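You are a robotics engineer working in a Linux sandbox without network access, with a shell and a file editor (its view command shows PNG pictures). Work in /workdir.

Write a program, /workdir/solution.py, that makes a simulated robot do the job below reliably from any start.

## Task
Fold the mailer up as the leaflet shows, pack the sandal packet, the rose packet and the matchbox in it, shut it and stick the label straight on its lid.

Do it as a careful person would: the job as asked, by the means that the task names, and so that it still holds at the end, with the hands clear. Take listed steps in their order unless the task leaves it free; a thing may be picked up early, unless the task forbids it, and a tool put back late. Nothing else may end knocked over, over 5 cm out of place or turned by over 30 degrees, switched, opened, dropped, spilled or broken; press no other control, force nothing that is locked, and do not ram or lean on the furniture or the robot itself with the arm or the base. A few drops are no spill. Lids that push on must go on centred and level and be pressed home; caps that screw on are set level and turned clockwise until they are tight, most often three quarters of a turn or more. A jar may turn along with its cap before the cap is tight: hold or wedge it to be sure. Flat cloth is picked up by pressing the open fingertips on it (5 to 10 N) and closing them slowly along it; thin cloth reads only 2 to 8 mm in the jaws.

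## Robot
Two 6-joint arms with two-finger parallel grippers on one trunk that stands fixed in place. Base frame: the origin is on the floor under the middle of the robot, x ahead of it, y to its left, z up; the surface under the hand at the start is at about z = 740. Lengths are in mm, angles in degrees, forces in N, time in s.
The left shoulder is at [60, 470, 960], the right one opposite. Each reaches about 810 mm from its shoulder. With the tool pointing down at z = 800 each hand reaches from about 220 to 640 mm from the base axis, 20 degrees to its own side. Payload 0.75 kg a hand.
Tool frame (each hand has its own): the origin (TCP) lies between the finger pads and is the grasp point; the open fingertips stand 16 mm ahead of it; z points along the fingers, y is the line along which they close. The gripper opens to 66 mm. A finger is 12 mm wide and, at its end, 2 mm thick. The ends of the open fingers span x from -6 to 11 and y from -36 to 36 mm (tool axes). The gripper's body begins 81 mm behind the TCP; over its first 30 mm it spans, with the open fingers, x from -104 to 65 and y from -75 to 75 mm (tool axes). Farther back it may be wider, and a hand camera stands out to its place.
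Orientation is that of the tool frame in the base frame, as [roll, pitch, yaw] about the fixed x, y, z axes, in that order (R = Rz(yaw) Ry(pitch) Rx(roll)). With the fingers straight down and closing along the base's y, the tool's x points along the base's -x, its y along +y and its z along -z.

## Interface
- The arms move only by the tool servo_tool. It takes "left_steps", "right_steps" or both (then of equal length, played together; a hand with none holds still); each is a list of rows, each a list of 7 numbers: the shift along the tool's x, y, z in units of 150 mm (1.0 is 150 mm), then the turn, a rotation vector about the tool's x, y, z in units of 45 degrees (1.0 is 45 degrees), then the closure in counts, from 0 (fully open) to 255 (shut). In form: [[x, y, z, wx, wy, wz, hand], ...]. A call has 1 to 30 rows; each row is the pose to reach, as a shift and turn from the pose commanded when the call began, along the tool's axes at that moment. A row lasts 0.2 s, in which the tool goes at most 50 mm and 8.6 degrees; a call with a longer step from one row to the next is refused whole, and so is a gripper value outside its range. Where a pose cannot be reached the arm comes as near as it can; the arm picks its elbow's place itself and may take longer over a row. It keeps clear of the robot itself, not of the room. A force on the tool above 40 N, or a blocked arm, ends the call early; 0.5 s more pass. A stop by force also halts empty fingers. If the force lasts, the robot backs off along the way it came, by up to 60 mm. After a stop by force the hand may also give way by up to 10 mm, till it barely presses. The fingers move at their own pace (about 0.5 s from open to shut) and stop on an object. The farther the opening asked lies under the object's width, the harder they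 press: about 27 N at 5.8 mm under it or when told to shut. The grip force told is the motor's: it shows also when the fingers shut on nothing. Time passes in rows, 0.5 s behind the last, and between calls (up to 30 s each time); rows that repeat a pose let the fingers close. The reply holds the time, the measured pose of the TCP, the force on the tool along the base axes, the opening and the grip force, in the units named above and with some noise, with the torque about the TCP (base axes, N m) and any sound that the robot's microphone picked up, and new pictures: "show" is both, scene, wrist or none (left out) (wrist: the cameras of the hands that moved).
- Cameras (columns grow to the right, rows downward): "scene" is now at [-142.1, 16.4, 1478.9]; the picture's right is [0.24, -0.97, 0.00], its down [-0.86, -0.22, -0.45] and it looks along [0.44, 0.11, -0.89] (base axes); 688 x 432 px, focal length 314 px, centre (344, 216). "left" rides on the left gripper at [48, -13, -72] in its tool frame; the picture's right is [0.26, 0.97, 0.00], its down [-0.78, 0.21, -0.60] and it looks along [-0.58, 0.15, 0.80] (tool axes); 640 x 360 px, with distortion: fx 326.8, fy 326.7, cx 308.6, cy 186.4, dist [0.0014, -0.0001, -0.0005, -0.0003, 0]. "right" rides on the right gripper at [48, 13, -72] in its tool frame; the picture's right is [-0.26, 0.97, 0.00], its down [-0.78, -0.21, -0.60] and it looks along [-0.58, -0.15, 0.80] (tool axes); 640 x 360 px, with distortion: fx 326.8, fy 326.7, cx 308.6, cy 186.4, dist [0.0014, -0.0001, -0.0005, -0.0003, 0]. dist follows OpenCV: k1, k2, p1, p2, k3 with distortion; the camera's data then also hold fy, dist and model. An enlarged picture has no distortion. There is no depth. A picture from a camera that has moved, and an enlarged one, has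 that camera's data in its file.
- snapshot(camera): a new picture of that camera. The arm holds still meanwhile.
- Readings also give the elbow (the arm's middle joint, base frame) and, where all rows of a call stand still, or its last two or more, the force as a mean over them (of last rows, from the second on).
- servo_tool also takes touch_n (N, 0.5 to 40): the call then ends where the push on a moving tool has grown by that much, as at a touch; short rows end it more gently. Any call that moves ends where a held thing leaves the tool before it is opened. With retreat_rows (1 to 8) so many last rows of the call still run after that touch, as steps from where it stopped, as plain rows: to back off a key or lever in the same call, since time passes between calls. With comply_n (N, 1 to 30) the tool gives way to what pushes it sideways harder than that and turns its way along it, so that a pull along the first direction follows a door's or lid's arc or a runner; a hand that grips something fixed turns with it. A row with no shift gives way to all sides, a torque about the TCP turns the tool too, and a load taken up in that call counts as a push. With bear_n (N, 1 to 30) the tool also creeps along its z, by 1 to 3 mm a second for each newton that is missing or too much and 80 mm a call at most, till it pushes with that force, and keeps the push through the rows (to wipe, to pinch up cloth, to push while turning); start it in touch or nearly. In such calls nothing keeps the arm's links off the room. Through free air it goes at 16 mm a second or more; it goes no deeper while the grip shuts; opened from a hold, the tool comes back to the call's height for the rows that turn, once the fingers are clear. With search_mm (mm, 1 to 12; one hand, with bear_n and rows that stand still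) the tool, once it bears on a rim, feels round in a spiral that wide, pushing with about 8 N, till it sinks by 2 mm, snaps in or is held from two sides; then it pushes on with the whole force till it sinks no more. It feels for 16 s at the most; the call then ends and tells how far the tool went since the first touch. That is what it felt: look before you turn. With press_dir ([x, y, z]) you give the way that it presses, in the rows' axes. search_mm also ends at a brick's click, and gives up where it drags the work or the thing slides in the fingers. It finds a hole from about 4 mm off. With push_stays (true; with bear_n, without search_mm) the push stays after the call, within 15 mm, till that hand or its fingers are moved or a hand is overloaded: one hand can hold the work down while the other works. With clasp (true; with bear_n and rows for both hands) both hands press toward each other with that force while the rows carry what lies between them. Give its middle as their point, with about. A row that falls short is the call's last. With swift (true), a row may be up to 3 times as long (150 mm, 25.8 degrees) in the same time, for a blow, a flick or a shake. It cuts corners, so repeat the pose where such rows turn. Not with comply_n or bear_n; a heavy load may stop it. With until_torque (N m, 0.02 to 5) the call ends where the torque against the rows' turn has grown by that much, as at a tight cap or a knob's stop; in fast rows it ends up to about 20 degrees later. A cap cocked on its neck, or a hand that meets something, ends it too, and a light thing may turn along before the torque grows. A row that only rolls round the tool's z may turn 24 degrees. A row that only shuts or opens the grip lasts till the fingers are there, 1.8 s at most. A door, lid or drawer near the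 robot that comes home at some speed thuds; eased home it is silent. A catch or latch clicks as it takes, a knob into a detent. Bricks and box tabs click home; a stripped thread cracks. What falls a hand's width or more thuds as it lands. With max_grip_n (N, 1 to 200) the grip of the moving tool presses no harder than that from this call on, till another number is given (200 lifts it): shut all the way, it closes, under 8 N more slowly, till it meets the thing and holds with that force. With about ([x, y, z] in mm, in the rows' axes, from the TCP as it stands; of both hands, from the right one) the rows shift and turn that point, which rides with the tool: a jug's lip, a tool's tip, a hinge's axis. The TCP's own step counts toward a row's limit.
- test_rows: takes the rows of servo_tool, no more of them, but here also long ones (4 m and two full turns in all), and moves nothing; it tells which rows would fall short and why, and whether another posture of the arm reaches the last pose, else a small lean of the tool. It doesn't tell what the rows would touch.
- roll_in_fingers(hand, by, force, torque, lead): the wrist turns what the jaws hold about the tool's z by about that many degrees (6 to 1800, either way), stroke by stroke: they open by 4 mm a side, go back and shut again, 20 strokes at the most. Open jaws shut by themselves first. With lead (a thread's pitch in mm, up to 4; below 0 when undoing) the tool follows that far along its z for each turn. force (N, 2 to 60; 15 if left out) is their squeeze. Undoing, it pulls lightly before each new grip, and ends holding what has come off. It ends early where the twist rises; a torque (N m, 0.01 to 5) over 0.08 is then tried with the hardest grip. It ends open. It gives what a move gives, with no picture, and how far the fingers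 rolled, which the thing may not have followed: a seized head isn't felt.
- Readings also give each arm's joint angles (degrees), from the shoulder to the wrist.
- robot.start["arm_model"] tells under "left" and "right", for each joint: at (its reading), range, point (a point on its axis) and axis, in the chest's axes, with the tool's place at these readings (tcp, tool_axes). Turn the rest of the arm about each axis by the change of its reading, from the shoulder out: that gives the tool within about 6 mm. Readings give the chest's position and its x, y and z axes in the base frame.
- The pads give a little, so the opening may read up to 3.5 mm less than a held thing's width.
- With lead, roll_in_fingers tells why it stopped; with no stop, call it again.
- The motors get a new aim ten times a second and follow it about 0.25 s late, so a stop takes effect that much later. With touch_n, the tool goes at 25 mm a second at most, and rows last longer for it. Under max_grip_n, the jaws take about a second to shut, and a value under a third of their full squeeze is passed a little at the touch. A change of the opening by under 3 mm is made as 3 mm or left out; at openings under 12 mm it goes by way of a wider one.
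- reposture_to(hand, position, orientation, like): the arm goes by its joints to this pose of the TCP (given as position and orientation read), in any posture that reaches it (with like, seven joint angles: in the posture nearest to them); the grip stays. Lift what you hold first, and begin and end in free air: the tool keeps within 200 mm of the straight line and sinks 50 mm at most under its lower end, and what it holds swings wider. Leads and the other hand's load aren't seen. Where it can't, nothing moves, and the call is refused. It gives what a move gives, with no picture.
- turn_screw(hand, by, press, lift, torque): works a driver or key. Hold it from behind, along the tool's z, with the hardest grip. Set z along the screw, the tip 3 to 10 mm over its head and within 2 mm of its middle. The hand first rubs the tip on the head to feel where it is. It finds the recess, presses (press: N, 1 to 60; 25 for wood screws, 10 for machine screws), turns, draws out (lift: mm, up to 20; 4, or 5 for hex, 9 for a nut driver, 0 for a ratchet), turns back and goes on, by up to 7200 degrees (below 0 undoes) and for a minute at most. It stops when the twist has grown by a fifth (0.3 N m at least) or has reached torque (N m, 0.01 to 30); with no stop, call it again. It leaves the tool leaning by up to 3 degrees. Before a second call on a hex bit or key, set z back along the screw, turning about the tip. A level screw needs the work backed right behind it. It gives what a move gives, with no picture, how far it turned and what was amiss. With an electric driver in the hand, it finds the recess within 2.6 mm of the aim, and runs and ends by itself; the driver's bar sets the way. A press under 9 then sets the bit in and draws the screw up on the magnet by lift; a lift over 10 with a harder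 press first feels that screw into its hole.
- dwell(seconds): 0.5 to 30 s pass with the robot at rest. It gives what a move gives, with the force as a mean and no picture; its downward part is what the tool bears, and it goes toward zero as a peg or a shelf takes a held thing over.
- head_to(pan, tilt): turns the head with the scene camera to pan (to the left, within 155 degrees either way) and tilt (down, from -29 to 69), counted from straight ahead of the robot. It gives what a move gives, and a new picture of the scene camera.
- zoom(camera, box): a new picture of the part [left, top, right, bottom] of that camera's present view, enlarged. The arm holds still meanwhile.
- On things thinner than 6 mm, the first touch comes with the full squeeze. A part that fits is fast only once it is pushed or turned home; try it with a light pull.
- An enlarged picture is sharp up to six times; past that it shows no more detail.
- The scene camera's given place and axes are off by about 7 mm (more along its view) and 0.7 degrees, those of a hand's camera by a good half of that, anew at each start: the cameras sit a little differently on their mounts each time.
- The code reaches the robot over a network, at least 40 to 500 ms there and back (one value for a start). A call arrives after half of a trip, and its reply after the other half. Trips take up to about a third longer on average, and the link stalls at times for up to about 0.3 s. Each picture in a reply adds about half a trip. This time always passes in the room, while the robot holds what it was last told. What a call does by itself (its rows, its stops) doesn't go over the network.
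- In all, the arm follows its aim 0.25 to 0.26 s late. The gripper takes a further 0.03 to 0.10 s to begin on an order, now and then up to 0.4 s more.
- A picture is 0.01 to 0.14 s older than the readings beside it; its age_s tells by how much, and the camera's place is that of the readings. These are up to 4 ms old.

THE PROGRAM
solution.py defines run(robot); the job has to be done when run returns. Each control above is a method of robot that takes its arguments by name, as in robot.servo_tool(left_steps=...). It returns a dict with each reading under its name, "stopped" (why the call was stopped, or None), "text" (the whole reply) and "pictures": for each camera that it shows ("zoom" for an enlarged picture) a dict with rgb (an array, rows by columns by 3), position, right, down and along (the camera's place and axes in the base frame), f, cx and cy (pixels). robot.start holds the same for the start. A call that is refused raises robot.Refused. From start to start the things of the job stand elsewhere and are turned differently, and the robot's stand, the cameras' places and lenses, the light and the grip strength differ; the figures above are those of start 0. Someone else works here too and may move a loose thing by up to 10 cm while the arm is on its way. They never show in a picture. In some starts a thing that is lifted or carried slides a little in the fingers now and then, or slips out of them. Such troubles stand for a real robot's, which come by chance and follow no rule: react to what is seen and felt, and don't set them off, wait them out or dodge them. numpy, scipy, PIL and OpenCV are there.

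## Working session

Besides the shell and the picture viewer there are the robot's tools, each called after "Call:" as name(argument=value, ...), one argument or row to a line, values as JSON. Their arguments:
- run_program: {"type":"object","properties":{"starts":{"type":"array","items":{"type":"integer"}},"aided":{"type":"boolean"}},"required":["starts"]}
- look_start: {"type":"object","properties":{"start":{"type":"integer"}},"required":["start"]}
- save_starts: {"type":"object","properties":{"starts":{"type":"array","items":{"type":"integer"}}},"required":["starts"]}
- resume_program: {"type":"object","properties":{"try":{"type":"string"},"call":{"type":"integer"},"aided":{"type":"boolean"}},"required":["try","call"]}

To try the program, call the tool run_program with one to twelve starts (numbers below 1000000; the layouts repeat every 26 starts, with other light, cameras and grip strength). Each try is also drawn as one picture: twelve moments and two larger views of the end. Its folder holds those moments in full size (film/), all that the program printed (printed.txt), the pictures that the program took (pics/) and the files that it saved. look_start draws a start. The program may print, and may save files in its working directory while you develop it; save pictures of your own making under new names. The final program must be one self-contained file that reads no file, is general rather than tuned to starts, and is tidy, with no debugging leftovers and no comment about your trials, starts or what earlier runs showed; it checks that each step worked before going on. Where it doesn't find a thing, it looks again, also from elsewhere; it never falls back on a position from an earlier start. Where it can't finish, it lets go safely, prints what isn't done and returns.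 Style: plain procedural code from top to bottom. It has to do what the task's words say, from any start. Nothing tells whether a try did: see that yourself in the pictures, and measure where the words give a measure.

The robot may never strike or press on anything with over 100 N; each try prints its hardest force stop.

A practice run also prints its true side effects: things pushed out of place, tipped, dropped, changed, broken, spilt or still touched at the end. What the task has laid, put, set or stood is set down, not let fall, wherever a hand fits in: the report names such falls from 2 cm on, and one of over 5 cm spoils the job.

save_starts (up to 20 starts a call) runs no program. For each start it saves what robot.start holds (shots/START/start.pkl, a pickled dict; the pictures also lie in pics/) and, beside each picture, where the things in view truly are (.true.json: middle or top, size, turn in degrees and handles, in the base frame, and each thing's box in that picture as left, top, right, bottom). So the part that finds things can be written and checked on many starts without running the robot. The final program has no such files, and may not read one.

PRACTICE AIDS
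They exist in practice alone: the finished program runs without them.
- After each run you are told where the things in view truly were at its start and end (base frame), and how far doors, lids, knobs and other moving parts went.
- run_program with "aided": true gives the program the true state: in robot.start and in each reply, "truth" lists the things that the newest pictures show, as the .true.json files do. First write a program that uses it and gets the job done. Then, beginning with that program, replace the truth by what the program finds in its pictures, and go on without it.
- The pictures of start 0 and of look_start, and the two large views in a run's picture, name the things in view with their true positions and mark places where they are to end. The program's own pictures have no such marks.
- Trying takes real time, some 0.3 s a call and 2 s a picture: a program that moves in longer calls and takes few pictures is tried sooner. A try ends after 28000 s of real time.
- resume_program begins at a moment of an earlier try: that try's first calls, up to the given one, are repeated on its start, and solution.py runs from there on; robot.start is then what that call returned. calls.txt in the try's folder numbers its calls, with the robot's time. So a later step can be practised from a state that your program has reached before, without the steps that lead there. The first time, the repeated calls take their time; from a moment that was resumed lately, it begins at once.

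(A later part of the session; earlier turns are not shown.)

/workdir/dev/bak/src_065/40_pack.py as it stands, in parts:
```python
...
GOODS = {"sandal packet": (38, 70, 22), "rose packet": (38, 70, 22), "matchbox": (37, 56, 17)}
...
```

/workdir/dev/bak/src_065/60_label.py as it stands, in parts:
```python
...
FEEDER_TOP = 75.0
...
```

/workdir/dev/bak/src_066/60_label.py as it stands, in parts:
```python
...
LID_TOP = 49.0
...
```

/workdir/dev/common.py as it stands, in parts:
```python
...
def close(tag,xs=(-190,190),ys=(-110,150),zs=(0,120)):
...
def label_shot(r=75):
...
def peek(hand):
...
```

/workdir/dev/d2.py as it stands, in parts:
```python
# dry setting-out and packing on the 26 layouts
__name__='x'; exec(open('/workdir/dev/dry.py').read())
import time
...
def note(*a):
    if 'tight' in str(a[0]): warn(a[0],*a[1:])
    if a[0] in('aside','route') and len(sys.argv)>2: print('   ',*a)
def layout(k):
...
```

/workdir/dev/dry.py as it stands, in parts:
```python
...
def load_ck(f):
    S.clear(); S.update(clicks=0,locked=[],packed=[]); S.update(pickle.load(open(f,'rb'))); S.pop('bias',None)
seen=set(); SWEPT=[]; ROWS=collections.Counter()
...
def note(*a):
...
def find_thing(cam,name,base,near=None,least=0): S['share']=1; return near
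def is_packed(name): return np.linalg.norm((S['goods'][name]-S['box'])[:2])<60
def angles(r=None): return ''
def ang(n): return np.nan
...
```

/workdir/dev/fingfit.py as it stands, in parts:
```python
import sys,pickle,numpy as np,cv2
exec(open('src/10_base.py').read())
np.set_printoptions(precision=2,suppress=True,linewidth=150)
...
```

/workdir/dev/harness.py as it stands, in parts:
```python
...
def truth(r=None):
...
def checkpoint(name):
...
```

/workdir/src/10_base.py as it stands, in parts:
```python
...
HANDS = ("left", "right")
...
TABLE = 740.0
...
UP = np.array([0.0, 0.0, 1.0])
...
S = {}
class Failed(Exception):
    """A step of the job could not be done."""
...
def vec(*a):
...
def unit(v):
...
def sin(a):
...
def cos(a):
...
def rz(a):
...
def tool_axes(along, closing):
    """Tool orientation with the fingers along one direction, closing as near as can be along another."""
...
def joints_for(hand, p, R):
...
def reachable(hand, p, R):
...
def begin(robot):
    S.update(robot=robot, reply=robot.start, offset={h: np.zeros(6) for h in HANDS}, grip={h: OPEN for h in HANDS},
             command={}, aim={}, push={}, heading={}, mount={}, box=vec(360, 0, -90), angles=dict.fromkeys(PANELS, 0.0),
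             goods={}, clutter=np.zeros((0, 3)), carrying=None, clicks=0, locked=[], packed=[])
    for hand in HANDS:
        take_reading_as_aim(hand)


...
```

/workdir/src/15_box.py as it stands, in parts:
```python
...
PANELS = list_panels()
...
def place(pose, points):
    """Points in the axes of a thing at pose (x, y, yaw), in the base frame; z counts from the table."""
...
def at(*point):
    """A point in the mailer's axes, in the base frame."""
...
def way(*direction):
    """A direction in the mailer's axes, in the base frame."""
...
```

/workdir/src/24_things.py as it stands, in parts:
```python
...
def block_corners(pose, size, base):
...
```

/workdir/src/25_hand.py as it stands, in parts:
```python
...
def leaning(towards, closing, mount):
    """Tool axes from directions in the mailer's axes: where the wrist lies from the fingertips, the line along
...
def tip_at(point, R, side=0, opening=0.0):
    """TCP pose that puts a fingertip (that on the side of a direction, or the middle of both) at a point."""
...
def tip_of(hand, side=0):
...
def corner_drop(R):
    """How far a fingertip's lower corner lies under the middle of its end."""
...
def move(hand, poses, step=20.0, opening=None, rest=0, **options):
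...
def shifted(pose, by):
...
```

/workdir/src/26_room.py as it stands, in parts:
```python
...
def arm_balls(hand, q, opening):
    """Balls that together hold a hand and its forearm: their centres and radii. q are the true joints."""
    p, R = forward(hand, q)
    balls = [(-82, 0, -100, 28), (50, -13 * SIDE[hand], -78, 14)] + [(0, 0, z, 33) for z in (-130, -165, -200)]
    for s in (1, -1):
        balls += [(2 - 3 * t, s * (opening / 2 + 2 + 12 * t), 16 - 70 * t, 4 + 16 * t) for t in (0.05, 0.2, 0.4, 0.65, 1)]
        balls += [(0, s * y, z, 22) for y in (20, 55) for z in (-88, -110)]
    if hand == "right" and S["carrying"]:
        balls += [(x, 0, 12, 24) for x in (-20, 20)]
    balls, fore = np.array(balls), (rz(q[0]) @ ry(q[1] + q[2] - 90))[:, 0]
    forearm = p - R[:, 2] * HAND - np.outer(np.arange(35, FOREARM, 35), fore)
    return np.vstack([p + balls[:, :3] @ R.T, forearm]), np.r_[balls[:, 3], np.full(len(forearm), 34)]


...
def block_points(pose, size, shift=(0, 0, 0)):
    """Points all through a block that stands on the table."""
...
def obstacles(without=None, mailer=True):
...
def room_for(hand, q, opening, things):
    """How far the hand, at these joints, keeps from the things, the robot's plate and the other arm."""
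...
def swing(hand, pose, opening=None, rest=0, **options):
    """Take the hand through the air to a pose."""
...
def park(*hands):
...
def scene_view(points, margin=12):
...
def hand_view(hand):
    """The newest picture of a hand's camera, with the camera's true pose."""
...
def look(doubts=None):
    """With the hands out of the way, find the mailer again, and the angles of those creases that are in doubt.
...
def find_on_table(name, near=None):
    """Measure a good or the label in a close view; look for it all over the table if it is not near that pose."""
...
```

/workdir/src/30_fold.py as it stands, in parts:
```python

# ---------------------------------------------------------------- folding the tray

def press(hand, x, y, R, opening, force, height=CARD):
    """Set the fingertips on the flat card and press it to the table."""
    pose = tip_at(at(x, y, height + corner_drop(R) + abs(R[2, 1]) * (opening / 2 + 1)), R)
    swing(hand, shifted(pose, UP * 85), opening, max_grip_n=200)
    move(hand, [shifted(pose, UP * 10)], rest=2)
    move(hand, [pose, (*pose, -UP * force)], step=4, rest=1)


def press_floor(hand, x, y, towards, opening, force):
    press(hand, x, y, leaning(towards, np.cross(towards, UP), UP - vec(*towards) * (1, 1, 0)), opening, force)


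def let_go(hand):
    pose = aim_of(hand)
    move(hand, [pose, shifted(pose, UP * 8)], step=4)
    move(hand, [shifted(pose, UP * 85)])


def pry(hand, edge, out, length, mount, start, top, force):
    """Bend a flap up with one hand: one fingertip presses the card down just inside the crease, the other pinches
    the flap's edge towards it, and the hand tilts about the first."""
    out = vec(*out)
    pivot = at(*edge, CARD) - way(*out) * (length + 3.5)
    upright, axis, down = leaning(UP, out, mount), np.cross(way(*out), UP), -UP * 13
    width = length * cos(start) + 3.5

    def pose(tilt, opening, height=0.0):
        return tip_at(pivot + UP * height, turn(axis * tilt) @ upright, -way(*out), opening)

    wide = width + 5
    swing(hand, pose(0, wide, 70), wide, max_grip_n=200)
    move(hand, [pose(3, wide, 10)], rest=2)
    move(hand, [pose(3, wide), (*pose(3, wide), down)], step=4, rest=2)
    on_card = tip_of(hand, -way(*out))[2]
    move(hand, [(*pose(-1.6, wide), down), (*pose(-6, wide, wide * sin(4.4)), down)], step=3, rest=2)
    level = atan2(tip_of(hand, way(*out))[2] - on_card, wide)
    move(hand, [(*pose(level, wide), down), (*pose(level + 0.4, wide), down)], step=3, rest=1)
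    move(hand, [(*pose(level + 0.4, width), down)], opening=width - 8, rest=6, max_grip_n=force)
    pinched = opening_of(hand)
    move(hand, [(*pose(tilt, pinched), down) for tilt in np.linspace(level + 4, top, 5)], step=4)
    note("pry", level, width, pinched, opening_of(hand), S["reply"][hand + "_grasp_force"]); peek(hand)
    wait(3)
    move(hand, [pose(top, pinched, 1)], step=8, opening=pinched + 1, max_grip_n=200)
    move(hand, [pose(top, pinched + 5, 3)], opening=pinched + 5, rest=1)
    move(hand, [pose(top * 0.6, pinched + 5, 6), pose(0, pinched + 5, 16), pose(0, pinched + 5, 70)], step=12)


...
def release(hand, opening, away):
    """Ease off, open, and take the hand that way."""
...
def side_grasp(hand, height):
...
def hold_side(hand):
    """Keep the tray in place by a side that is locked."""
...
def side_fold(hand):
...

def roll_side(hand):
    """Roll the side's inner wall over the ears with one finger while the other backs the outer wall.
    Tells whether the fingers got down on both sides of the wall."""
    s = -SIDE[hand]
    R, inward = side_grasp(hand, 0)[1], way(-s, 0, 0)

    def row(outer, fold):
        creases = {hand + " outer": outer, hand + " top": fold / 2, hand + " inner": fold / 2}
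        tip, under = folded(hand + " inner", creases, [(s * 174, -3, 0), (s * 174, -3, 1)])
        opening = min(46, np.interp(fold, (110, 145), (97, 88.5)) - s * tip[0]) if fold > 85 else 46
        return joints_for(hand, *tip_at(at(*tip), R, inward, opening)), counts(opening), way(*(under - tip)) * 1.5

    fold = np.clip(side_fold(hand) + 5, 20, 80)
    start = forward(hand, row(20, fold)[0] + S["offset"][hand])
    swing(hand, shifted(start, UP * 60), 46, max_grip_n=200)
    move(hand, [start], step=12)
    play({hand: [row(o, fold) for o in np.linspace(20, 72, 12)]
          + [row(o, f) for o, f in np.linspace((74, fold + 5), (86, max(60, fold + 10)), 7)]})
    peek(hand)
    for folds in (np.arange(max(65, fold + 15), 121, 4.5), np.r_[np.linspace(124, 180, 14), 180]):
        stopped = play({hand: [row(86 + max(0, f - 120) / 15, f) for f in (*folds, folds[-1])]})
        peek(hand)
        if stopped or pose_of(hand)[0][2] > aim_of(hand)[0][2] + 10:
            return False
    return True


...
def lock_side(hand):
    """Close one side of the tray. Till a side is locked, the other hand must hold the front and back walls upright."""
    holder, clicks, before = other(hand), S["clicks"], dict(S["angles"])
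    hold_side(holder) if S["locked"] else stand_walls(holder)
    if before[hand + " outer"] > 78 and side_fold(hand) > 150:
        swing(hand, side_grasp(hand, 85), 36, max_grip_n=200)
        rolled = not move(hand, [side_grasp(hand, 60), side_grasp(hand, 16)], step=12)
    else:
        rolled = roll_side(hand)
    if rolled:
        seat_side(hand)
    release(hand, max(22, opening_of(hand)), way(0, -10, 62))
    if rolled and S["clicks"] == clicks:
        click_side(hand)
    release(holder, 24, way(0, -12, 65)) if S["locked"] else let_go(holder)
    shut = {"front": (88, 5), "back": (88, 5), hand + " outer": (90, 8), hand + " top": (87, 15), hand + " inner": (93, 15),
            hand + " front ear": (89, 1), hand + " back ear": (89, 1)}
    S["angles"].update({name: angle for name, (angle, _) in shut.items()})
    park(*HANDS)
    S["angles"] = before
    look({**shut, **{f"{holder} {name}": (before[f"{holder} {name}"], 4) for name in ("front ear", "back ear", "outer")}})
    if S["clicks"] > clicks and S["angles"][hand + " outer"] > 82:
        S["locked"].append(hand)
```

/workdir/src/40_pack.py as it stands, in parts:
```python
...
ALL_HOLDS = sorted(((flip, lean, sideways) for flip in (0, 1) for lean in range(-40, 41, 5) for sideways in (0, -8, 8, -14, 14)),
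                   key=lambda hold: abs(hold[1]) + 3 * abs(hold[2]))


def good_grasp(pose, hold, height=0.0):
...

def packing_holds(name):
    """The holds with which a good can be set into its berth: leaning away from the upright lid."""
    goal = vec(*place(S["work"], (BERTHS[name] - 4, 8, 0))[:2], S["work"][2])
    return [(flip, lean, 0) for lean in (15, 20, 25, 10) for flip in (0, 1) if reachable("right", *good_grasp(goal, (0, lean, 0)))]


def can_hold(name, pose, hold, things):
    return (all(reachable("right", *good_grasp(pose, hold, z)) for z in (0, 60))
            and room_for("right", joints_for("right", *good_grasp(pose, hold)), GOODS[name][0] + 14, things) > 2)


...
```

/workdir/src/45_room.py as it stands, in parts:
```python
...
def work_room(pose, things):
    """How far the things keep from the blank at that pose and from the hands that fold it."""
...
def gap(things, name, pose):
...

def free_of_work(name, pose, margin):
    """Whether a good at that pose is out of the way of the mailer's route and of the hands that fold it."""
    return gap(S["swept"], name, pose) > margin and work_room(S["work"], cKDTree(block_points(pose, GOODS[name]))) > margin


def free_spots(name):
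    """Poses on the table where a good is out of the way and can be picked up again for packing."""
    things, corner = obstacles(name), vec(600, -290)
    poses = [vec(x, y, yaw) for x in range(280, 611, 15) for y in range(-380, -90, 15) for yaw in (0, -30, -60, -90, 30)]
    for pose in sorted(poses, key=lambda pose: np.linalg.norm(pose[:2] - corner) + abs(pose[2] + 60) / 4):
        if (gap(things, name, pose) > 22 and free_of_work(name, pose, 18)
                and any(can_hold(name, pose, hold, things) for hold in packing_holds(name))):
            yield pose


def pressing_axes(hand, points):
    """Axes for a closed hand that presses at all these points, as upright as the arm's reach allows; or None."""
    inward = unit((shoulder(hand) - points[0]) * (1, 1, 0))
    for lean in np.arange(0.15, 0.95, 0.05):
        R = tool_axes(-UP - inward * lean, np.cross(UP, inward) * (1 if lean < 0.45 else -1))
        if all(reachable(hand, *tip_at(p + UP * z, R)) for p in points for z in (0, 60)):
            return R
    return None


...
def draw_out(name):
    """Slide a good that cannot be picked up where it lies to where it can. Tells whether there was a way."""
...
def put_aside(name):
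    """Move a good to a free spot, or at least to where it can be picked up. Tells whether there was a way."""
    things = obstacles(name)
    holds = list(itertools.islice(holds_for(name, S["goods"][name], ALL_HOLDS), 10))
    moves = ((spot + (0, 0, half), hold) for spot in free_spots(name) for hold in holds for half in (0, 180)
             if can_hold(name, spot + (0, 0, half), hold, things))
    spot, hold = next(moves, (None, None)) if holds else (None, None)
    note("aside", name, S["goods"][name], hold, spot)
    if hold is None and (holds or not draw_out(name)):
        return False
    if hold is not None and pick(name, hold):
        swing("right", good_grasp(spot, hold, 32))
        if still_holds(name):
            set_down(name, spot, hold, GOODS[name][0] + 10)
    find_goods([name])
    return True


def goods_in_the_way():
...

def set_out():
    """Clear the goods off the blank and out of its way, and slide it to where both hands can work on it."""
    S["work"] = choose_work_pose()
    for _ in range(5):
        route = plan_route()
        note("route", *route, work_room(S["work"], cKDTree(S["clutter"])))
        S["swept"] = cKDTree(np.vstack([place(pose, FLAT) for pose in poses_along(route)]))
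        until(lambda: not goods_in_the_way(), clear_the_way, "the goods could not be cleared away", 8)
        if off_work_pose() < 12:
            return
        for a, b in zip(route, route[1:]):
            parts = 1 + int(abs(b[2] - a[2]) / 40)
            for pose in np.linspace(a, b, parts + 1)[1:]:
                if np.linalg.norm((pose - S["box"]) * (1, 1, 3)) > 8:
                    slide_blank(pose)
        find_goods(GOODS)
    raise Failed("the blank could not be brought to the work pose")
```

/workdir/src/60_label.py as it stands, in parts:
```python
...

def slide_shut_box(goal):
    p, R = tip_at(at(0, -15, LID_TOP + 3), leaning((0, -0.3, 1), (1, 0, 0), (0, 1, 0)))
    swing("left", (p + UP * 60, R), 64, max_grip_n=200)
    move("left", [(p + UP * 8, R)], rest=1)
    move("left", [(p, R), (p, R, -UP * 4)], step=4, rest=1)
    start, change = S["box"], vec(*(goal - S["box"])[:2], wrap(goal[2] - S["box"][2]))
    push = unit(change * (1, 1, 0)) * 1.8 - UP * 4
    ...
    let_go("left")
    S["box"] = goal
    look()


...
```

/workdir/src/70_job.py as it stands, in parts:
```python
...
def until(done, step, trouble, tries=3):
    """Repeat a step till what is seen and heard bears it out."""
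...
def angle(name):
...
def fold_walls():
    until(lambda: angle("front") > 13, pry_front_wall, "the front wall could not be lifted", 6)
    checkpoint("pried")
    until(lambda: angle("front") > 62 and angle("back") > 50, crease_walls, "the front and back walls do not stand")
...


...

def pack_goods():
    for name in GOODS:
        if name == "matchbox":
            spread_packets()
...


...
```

```bash
cd /workdir && python3 - <<'E'
def sub(f,a,b,n=1):
    s=open(f).read(); assert a in s,(f,a); open(f,'w').write(s.replace(a,b))
def cut(f,a,b,new):
    s=open(f).read(); i=s.index(a); j=s.index(b,i) if b else len(s); open(f,'w').write(s[:i]+new+s[j:])
f='src/30_fold.py'
sub(f,'''    move(hand, [pose(3, wide, 10)], rest=2)
    move(hand, [pose(3, wide), (*pose(3, wide), down)], step=4, rest=2)''','''    move(hand, [pose(2, wide, 10)], rest=2)
    move(hand, [pose(2, wide), (*pose(2, wide), down)], step=4, rest=2)''')
sub(f,"(*pose(-6, wide, wide * sin(4.4)), down)","(*pose(-5, wide, wide * sin(3.4)), down)")
sub(f,"level + 0.4","level + 0.2")
cut(f,"    move(hand, [shifted(pose, UP * 10)], rest=2)\n    move(hand, [pose], step=4)\n    for force","    let_go(hand)\n\n\ndef lock_side",'''    move(hand, [shifted(pose, UP * 10)], rest=2)
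    move(hand, [pose], step=4)
    for force in (8, 19):
        if S["clicks"] == clicks and tip_of(hand)[2] > TABLE + 46:
            move(hand, [(*pose, -UP * force)], step=4, rest=8)
            peek(hand)
''')
sub(f,'''    if before[hand + " outer"] > 78 and side_fold(hand) > 150:
''','''    again = side_is_in(hand)
    if again:
''')
sub(f,'''    if S["clicks"] > clicks and S["angles"][hand + " outer"] > 82:
        S["locked"].append(hand)
''','''    if side_is_in(hand) and (S["clicks"] > clicks or again):
        S["locked"].append(hand)


def shift_tray():
    """Take the tray by its right side and draw it to where it is packed and shut."""
    start, poses = S["box"], []
    hold_side("right")
    for S["box"] in np.linspace(start, TRAY, 5):
        poses.append((*side_grasp("right", 20), -UP * 2))
    move("right", poses, step=8, rest=2)
    release("right", 24, way(0, -12, 65))
    look()
''')
sub(f,'''def roll_side(hand):''','''def side_is_in(hand):
    return S["angles"][hand + " outer"] > 80 and side_fold(hand) > 155


def roll_side(hand):''')
sub(f,'''folding the tray

''','''folding the tray

TRAY = vec(358, -12, -90)


''')
f='src/40_pack.py'
cut(f,"def packing_holds","def can_hold","")
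sub(f,'''                   key=lambda hold: abs(hold[1]) + 3 * abs(hold[2]))
''','''                   key=lambda hold: abs(hold[1]) + 3 * abs(hold[2]))
PACKING_HOLDS = [(flip, lean, 0) for lean in (15, 20, 25, 10) for flip in (0, 1)]
''')
sub(f,"packing_holds(name)","PACKING_HOLDS")
f='src/45_room.py'
cut(f,"def free_of_work","def pressing_axes",'''def free_of_work(name, pose, margin):
    """Whether a good at that pose is out of the way of the blank's route and of the hands that fold it."""
    return bool(S["locked"]) or (gap(S["swept"], name, pose) > margin
                                 and work_room(S["work"], cKDTree(block_points(pose, GOODS[name]))) > margin)


def free_spots(name):
    """Poses on the table where a good is out of the way and can be picked up again, the roomy ones first."""
    things, corner = obstacles(name), vec(600, -290)
    poses = [vec(x, y, yaw) for x in range(280, 626, 15) for y in range(-380, -90, 15) for yaw in (0, -30, -60, -90, 30)]
    poses.sort(key=lambda pose: np.linalg.norm(pose[:2] - corner) + abs(pose[2] + 60) / 4)
    for margin, holds in ((20, PACKING_HOLDS), (13, PACKING_HOLDS), (12, PACKING_HOLDS if S["locked"] else ALL_HOLDS[:30])):
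        for pose in poses:
            if (gap(things, name, pose) > margin and free_of_work(name, pose, margin)
                    and any(can_hold(name, pose, hold, things) for hold in holds)):
                yield pose


''')
sub(f,'''    if hold is None and (holds or not draw_out(name)):
        return False
''','''    if hold is None and not draw_out(name):
        return False
    if hold is not None and np.linalg.norm((spot - S["goods"][name])[:2]) < 20 and name not in goods_in_the_way() and not S["locked"]:
        return False
''')
f='src/26_room.py'
sub(f,'''    if hand == "right" and S["carrying"]:
        balls += [(x, 0, 12, 24) for x in (-20, 20)]
''','''    if hand == "right" and S["carrying"] in GOODS:
        balls += [(x, 0, 12, 24) for x in (-20, 20)]
    if hand == "left" and S["carrying"] == "label":
        balls += [(x, 0, z, 18) for x in (-20, 20) for z in (35, 75)]
''')
f='src/60_label.py'
cut(f,"def slide_shut_box",None,'''LABEL_SPOT = (20, 1.5, 0)


def slide_shut_box():
    """Slide the shut mailer away from the robot, to make room for the hand that brings the label."""
    start = tip_at(at(0, -15, LID_TOP + 1.5), leaning((0, -0.3, 1), (1, 0, 0), (0, 1, 0)))
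    change = vec(418 - S["box"][0], np.clip(S["box"][1], -15, 15) - S["box"][1], 0)
    swing("left", shifted(start, UP * 60), 64, max_grip_n=200)
    move("left", [shifted(start, UP * 10)], rest=1)
    move("left", [start, (*start, -UP * 7)], step=4, rest=1)
    move("left", [(*shifted(start, change * t), unit(change) * 2.8 - UP * 7) for t in (0.2, 1)], step=8, rest=2)
    let_go("left")
    S["box"] = S["box"] + change
    look({"lid": (angle("lid"), 3)})


def label_grasp(pose, hold, height, back=0.0):
    """TCP pose that holds the label's free end by its faces. hold is (half turns, pitch, turn about the upright)."""
    flip, pitch, yaw = hold
    R = rz(pose[2] + yaw) @ tool_axes(vec(0, cos(pitch), -sin(pitch)), UP) @ rz(180 * flip)
    return tip_at(place(pose, (0, -30 - back, height)), R)


def label_spot():
    return vec(*at(*LABEL_SPOT)[:2], S["box"][2])


def choose_label_hold():
    """The flattest and straightest hold with which the left hand gets at the label and can lay it on the lid."""
    def fits(pose, hold, places):
        poses = [label_grasp(pose, hold, *where) for where in places]
        return all(reachable("left", *p) and room_for("left", joints_for("left", *p), 20, nothing) > 3 for p in poses)

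    nothing = cKDTree([(0, 0, 0)])
    holds = itertools.product((1, 0), range(35, 66, 5), range(-30, 31, 5))
    for flip, pitch, yaw in sorted(holds, key=lambda hold: hold[1] + 1.5 * abs(hold[2])):
        if (fits(S["label"], (flip, pitch, yaw), ((FEEDER_TOP, 0), (FEEDER_TOP, 22), (FEEDER_TOP + 40, 30), (160, 10)))
                and fits(label_spot(), (flip, 35, yaw), ((LID_TOP + 6, 0), (LID_TOP + 6, 28), (LID_TOP + 86, -17)))):
            return flip, pitch, yaw
    raise Failed("the label lies out of reach")


def take_label(hold):
    """Pinch the end of the label that juts out of the feeder and peel it off. Tells whether it still lay there."""
    pose = S["label"]
    swing("left", label_grasp(pose, hold, FEEDER_TOP + 40, 30), 30, rest=2, max_grip_n=200, show="wrist")
    seen = find_thing(hand_view("left"), "label", FEEDER_TOP, pose, 0.4)
    note("  hover label", hold, S["share"], None if seen is None else seen - pose)
    if seen is None or np.linalg.norm((seen - pose)[:2]) > 10:
        return False
    move("left", [label_grasp(pose, hold, FEEDER_TOP, 22), label_grasp(pose, hold, FEEDER_TOP)], step=8, rest=2)
    move("left", [label_grasp(pose, hold, FEEDER_TOP)], opening=0, rest=4)
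    peek("left")
    move("left", [label_grasp(pose, hold, height, back) for height, back in ((85, 2), (100, 2), (120, 5), (160, 10))], step=4, rest=2)
    S["carrying"] = "label"
    return True


def lay_label(hold):
    """Set the label's far end on the lid and lower the rest; pin it with the other hand while the fingers slide off it."""
    def pose(slope, lift=0.0):
        return label_grasp(label_spot(), hold, LID_TOP + 70 * sin(slope) + lift, 70 * (cos(slope) - 1))

    swing("left", pose(41, 40))
    move("left", [pose(41, 8)], step=8, rest=2)
    label_shot()
    S["carrying"] = None
    move("left", [pose(slope) for slope in (41, 20, 5)], step=3, rest=2)
    peek("left")
    presser = leaning((0.75, 0.15, 1), (0, 1, 0), (1, 0, 0))
    press("right", LABEL_SPOT[0], 14, presser, 24, 9, LID_TOP)
    R = pose(5)[1]
    ajar = shifted(pose(5), R[:, 1] * np.sign(R[2, 1]) * 4)
    move("left", [ajar], opening=10, rest=3)
    move("left", [shifted(ajar, way(0, -28, 0))], step=3, rest=1)
    move("left", [shifted(ajar, way(0, -28, 60))])
    park("left")
    let_go("right")


def rub_label():
    """Press the label on all over."""
    R = leaning((0.5, 0, 1), (0, 1, 0), (1, 0, 0))
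    spots = [tip_at(at(LABEL_SPOT[0] + x, LABEL_SPOT[1] + y, LID_TOP + corner_drop(R)), R) for x in (0, -20, 20) for y in (-16, 16)]
    swing("right", shifted(spots[0], UP * 40), 32)
    for spot in spots:
        move("right", [shifted(spot, UP * 8), spot, (*spot, -UP * 8), (*spot, -UP * 8), spot, shifted(spot, UP * 8)], step=6)
    let_go("right")


def stick_label():
    park(*HANDS)
    S["label"] = find_on_table("label", S["label"])
    flip, pitch, yaw = choose_label_hold()
    if take_label((flip, pitch, yaw)):
        lay_label((flip, 35, yaw))
        rub_label()
        look({"lid": (angle("lid"), 3)})
        cam = scene_view(block_corners(label_spot(), (100, 120, 0), LID_TOP))
        S["stuck"] = find_thing(cam, "label", LID_TOP, label_spot())
        note("stuck", S["share"], None if S["stuck"] is None else rz(-S["box"][2]) @ (S["stuck"] - label_spot()), truth().get("label"))
''')
sub('src/10_base.py','locked=[], packed=[])','locked=[], packed=[], stuck=None)')
f='src/70_job.py'
sub(f,'''def pack_goods():
''','''def pack_goods():
    until(lambda: np.linalg.norm((S["box"] - TRAY) * (1, 1, 2)) < 14, shift_tray, "the tray could not be drawn into reach")
''')
sub(f,'''    until(lambda: angle("front") > 13, pry_front_wall, "the front wall could not be lifted", 6)
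''','''    set_out()
    checkpoint("set")
    until(lambda: angle("front") > 13, pry_front_wall, "the front wall could not be lifted", 6)
''')
s=open(f).read()+'''

def label_mailer():
    until(lambda: S["box"][0] > 403, slide_shut_box, "the shut mailer could not be slid")
    checkpoint("slid")
    until(lambda: S["stuck"] is not None, stick_label, "the label is not on the lid")
    checkpoint("labelled")
'''
open(f,'w').write(s)
sub('dev/dry.py',"packed=[])","packed=[],stuck=None)")
sub('dev/dry.py',"def angles(r=None)","def scene_view(*a): return None\ndef angles(r=None)")
sub('dev/d2.py',"        pack_goods()\n","        S['locked']=list(HANDS); pack_goods(); S['angles'].update({n:90. for n in PANELS}); label_mailer()\n")
sub('dev/d2.py',"    if a[0] in('aside'","    if a[0]=='  hover label': print('   ',*a[:2])\n    if a[0] in('aside'")
E
cat > dev/e31.py <<'E'
def experiment():
    S.setdefault('stuck',None)
    stages=[survey_table, fold_walls, raise_sides, lock_sides, pack_goods, shut_mailer, label_mailer]
    try:
        for k in range(S.get('next',0),len(stages)):
            S['next']=k; stages[k](); S['next']=k+1; checkpoint('after '+stages[k].__name__)
        print('DONE')
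    finally:
        close('end',zs=(0,180)); S['robot'].head_to(pan=150,tilt=0)
E
python3 dev/build.py dev/e31.py; nproc; for r in "range(0,7)" "range(7,13)" "range(13,20)" "range(20,26)"; do python3 dev/d2.py "$r" > "/tmp/o_$r.txt" 2>&1 & done; wait; cat /tmp/o_range\(0* /tmp/o_range\(7* /tmp/o_range\(13* /tmp/o_range\(20* | tr '\n' '|' | sed -E "s/\|([0-9]+)\|/\n\1 /g; s/\{'rows'[^}]*\}//g; s/ +/ /g" | cut -c1-330
```

```text
2
0| work [352. -12. -90.] 16 4| pick<pack<pack_goods right clutter 2.1| hover label (1, 35, 0)| take_label<stick_label<label_mailer left clutter -1.1
1 work [352. -12. -90.] 15 3| hover label (1, 35, 0)| take_label<stick_label<label_mailer left clutter -1.1
2 work [352. -20. -90.] 17 4| hover label (1, 35, 0)| take_label<stick_label<label_mailer left clutter -1.1
3 work [352. -12. -90.] 19 5| hover label (1, 35, -5)| take_label<stick_label<label_mailer left clutter -1.7
4 work [352. -32. -90.] 15 4| hover label (1, 45, 0)| take_label<stick_label<label_mailer left clutter -0.5
5 work [352. -12. -90.] 19 5| hover label (1, 35, 0)| take_label<stick_label<label_mailer left clutter -1.1
6 swing<put_aside<<genexpr><clear_the_way<set_out right clutter 2.8| set_down<put_aside<<genexpr><clear_the_way<set_out right clutter 2.9| FAILED a thing lies out of reach
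7 work [352. -12. -90.] 36 4| hover label (1, 35, -5)| take_label<stick_label<label_mailer left clutter -1.7
8 work [352. -36. -90.] 16 4| hover label (1, 45, 0)| take_label<stick_label<label_mailer left clutter -0.5
9 work [352. 36. -93.] 16 5| hover label (1, 35, 0)| take_label<stick_label<label_mailer left clutter -1.1
10 work [349. -12. -90.] 15 3| hover label (0, 55, 0)| take_label<stick_label<label_mailer left clutter -0.6
11 work [349. -12. -90.] 15 4| hover label (1, 35, 0)| take_label<stick_label<label_mailer left clutter -1.1
12 work [349. -44. -87.] 4 4| hover label (1, 35, 0)| take_label<stick_label<label_mailer left clutter -1.1
13 work [349. -12. -90.] 15 3| hover label (1, 35, 0)| take_label<stick_label<label_mailer left clutter -1.1
14 work [352. -12. -90.] 18 6| hover label (1, 35, 0)| take_label<stick_label<label_mailer left clutter -1.1
15 work [352. -20. -93.] 17 3| pick<put_aside<pack<pack_goods right clutter 1.3| hover label (1, 35, 5)| take_label<stick_label<label_mailer left clutter -0.5
16 work [349. -12. -90.] 16 4| hover label (1, 35, 0)| take_label<stick_label<label_mailer left clutter -1.1
17 work [352. -36. -93.] 16 3| hover label (1, 35, 0)| take_label<stick_label<label_mailer left clutter -1.1
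18 work [352. -12. -90.] 24 3| hover label (1, 35, 0)| take_label<stick_label<label_mailer left clutter -1.1
19 work [349. -12. -90.] 15 2| hover label (1, 35, 0)| take_label<stick_label<label_mailer left clutter -1.1
20 work [352. -20. -90.] 16 4| hover label (1, 35, 0)| take_label<stick_label<label_mailer left clutter -1.1
21 work [352. -12. -90.] 32 3| hover label (1, 35, 0)| take_label<stick_label<label_mailer left clutter -1.1
22 work [352. -12. -90.] 17 3| hover label (1, 35, 0)| take_label<stick_label<label_mailer left clutter -1.1
23 work [349. -36. -90.] 15 3| hover label (1, 35, 0)| take_label<stick_label<label_mailer left clutter -1.1
24 work [352. -12. -90.] 27 3| hover label (1, 35, 0)| take_label<stick_label<label_mailer left clutter -1.1
25 work [349. -36. -87.] 13 4| hover label (1, 35, 0)| take_label<stick_label<label_mailer left clutter -1.1|
```

```bash
cd /workdir && ls src dev && wc -l src/*.py
```

```text
dev:
bak
build.py
cal0.py
cal1.py
calls.py
common.py
d2.py
dry.py
e0.py
e1.py
e10.py
e11.py
e12.py
e13.py
e14.py
e15.py
e16.py
e17.py
e18.py
e19.py
e2.py
e20.py
e21.py
e22.py
e23.py
e24.py
e25.py
e26.py
e27.py
e28.py
e3.py
e30.py
e31.py
e32.py
e4.py
e5.py
e6.py
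e7.py
e8.py
e9.py
fingfit.py
geom.py
harness.py
lag.py
last.sh
layouts.pkl
load.py
mk.py
mont.py
old_shut_guide.txt
old_shut_p3.txt
plan_view.py
rect.py
tile.py

src:
10_base.py
15_box.py
20_see.py
22_track.py
24_things.py
25_hand.py
26_room.py
30_fold.py
40_pack.py
45_room.py
50_shut.py
60_label.py
70_job.py
  285 src/10_base.py
   58 src/15_box.py
  249 src/20_see.py
  150 src/22_track.py
   74 src/24_things.py
   46 src/25_hand.py
  163 src/26_room.py
  348 src/30_fold.py
  105 src/40_pack.py
  170 src/45_room.py
  145 src/50_shut.py
  105 src/60_label.py
   74 src/70_job.py
 1972 total
```

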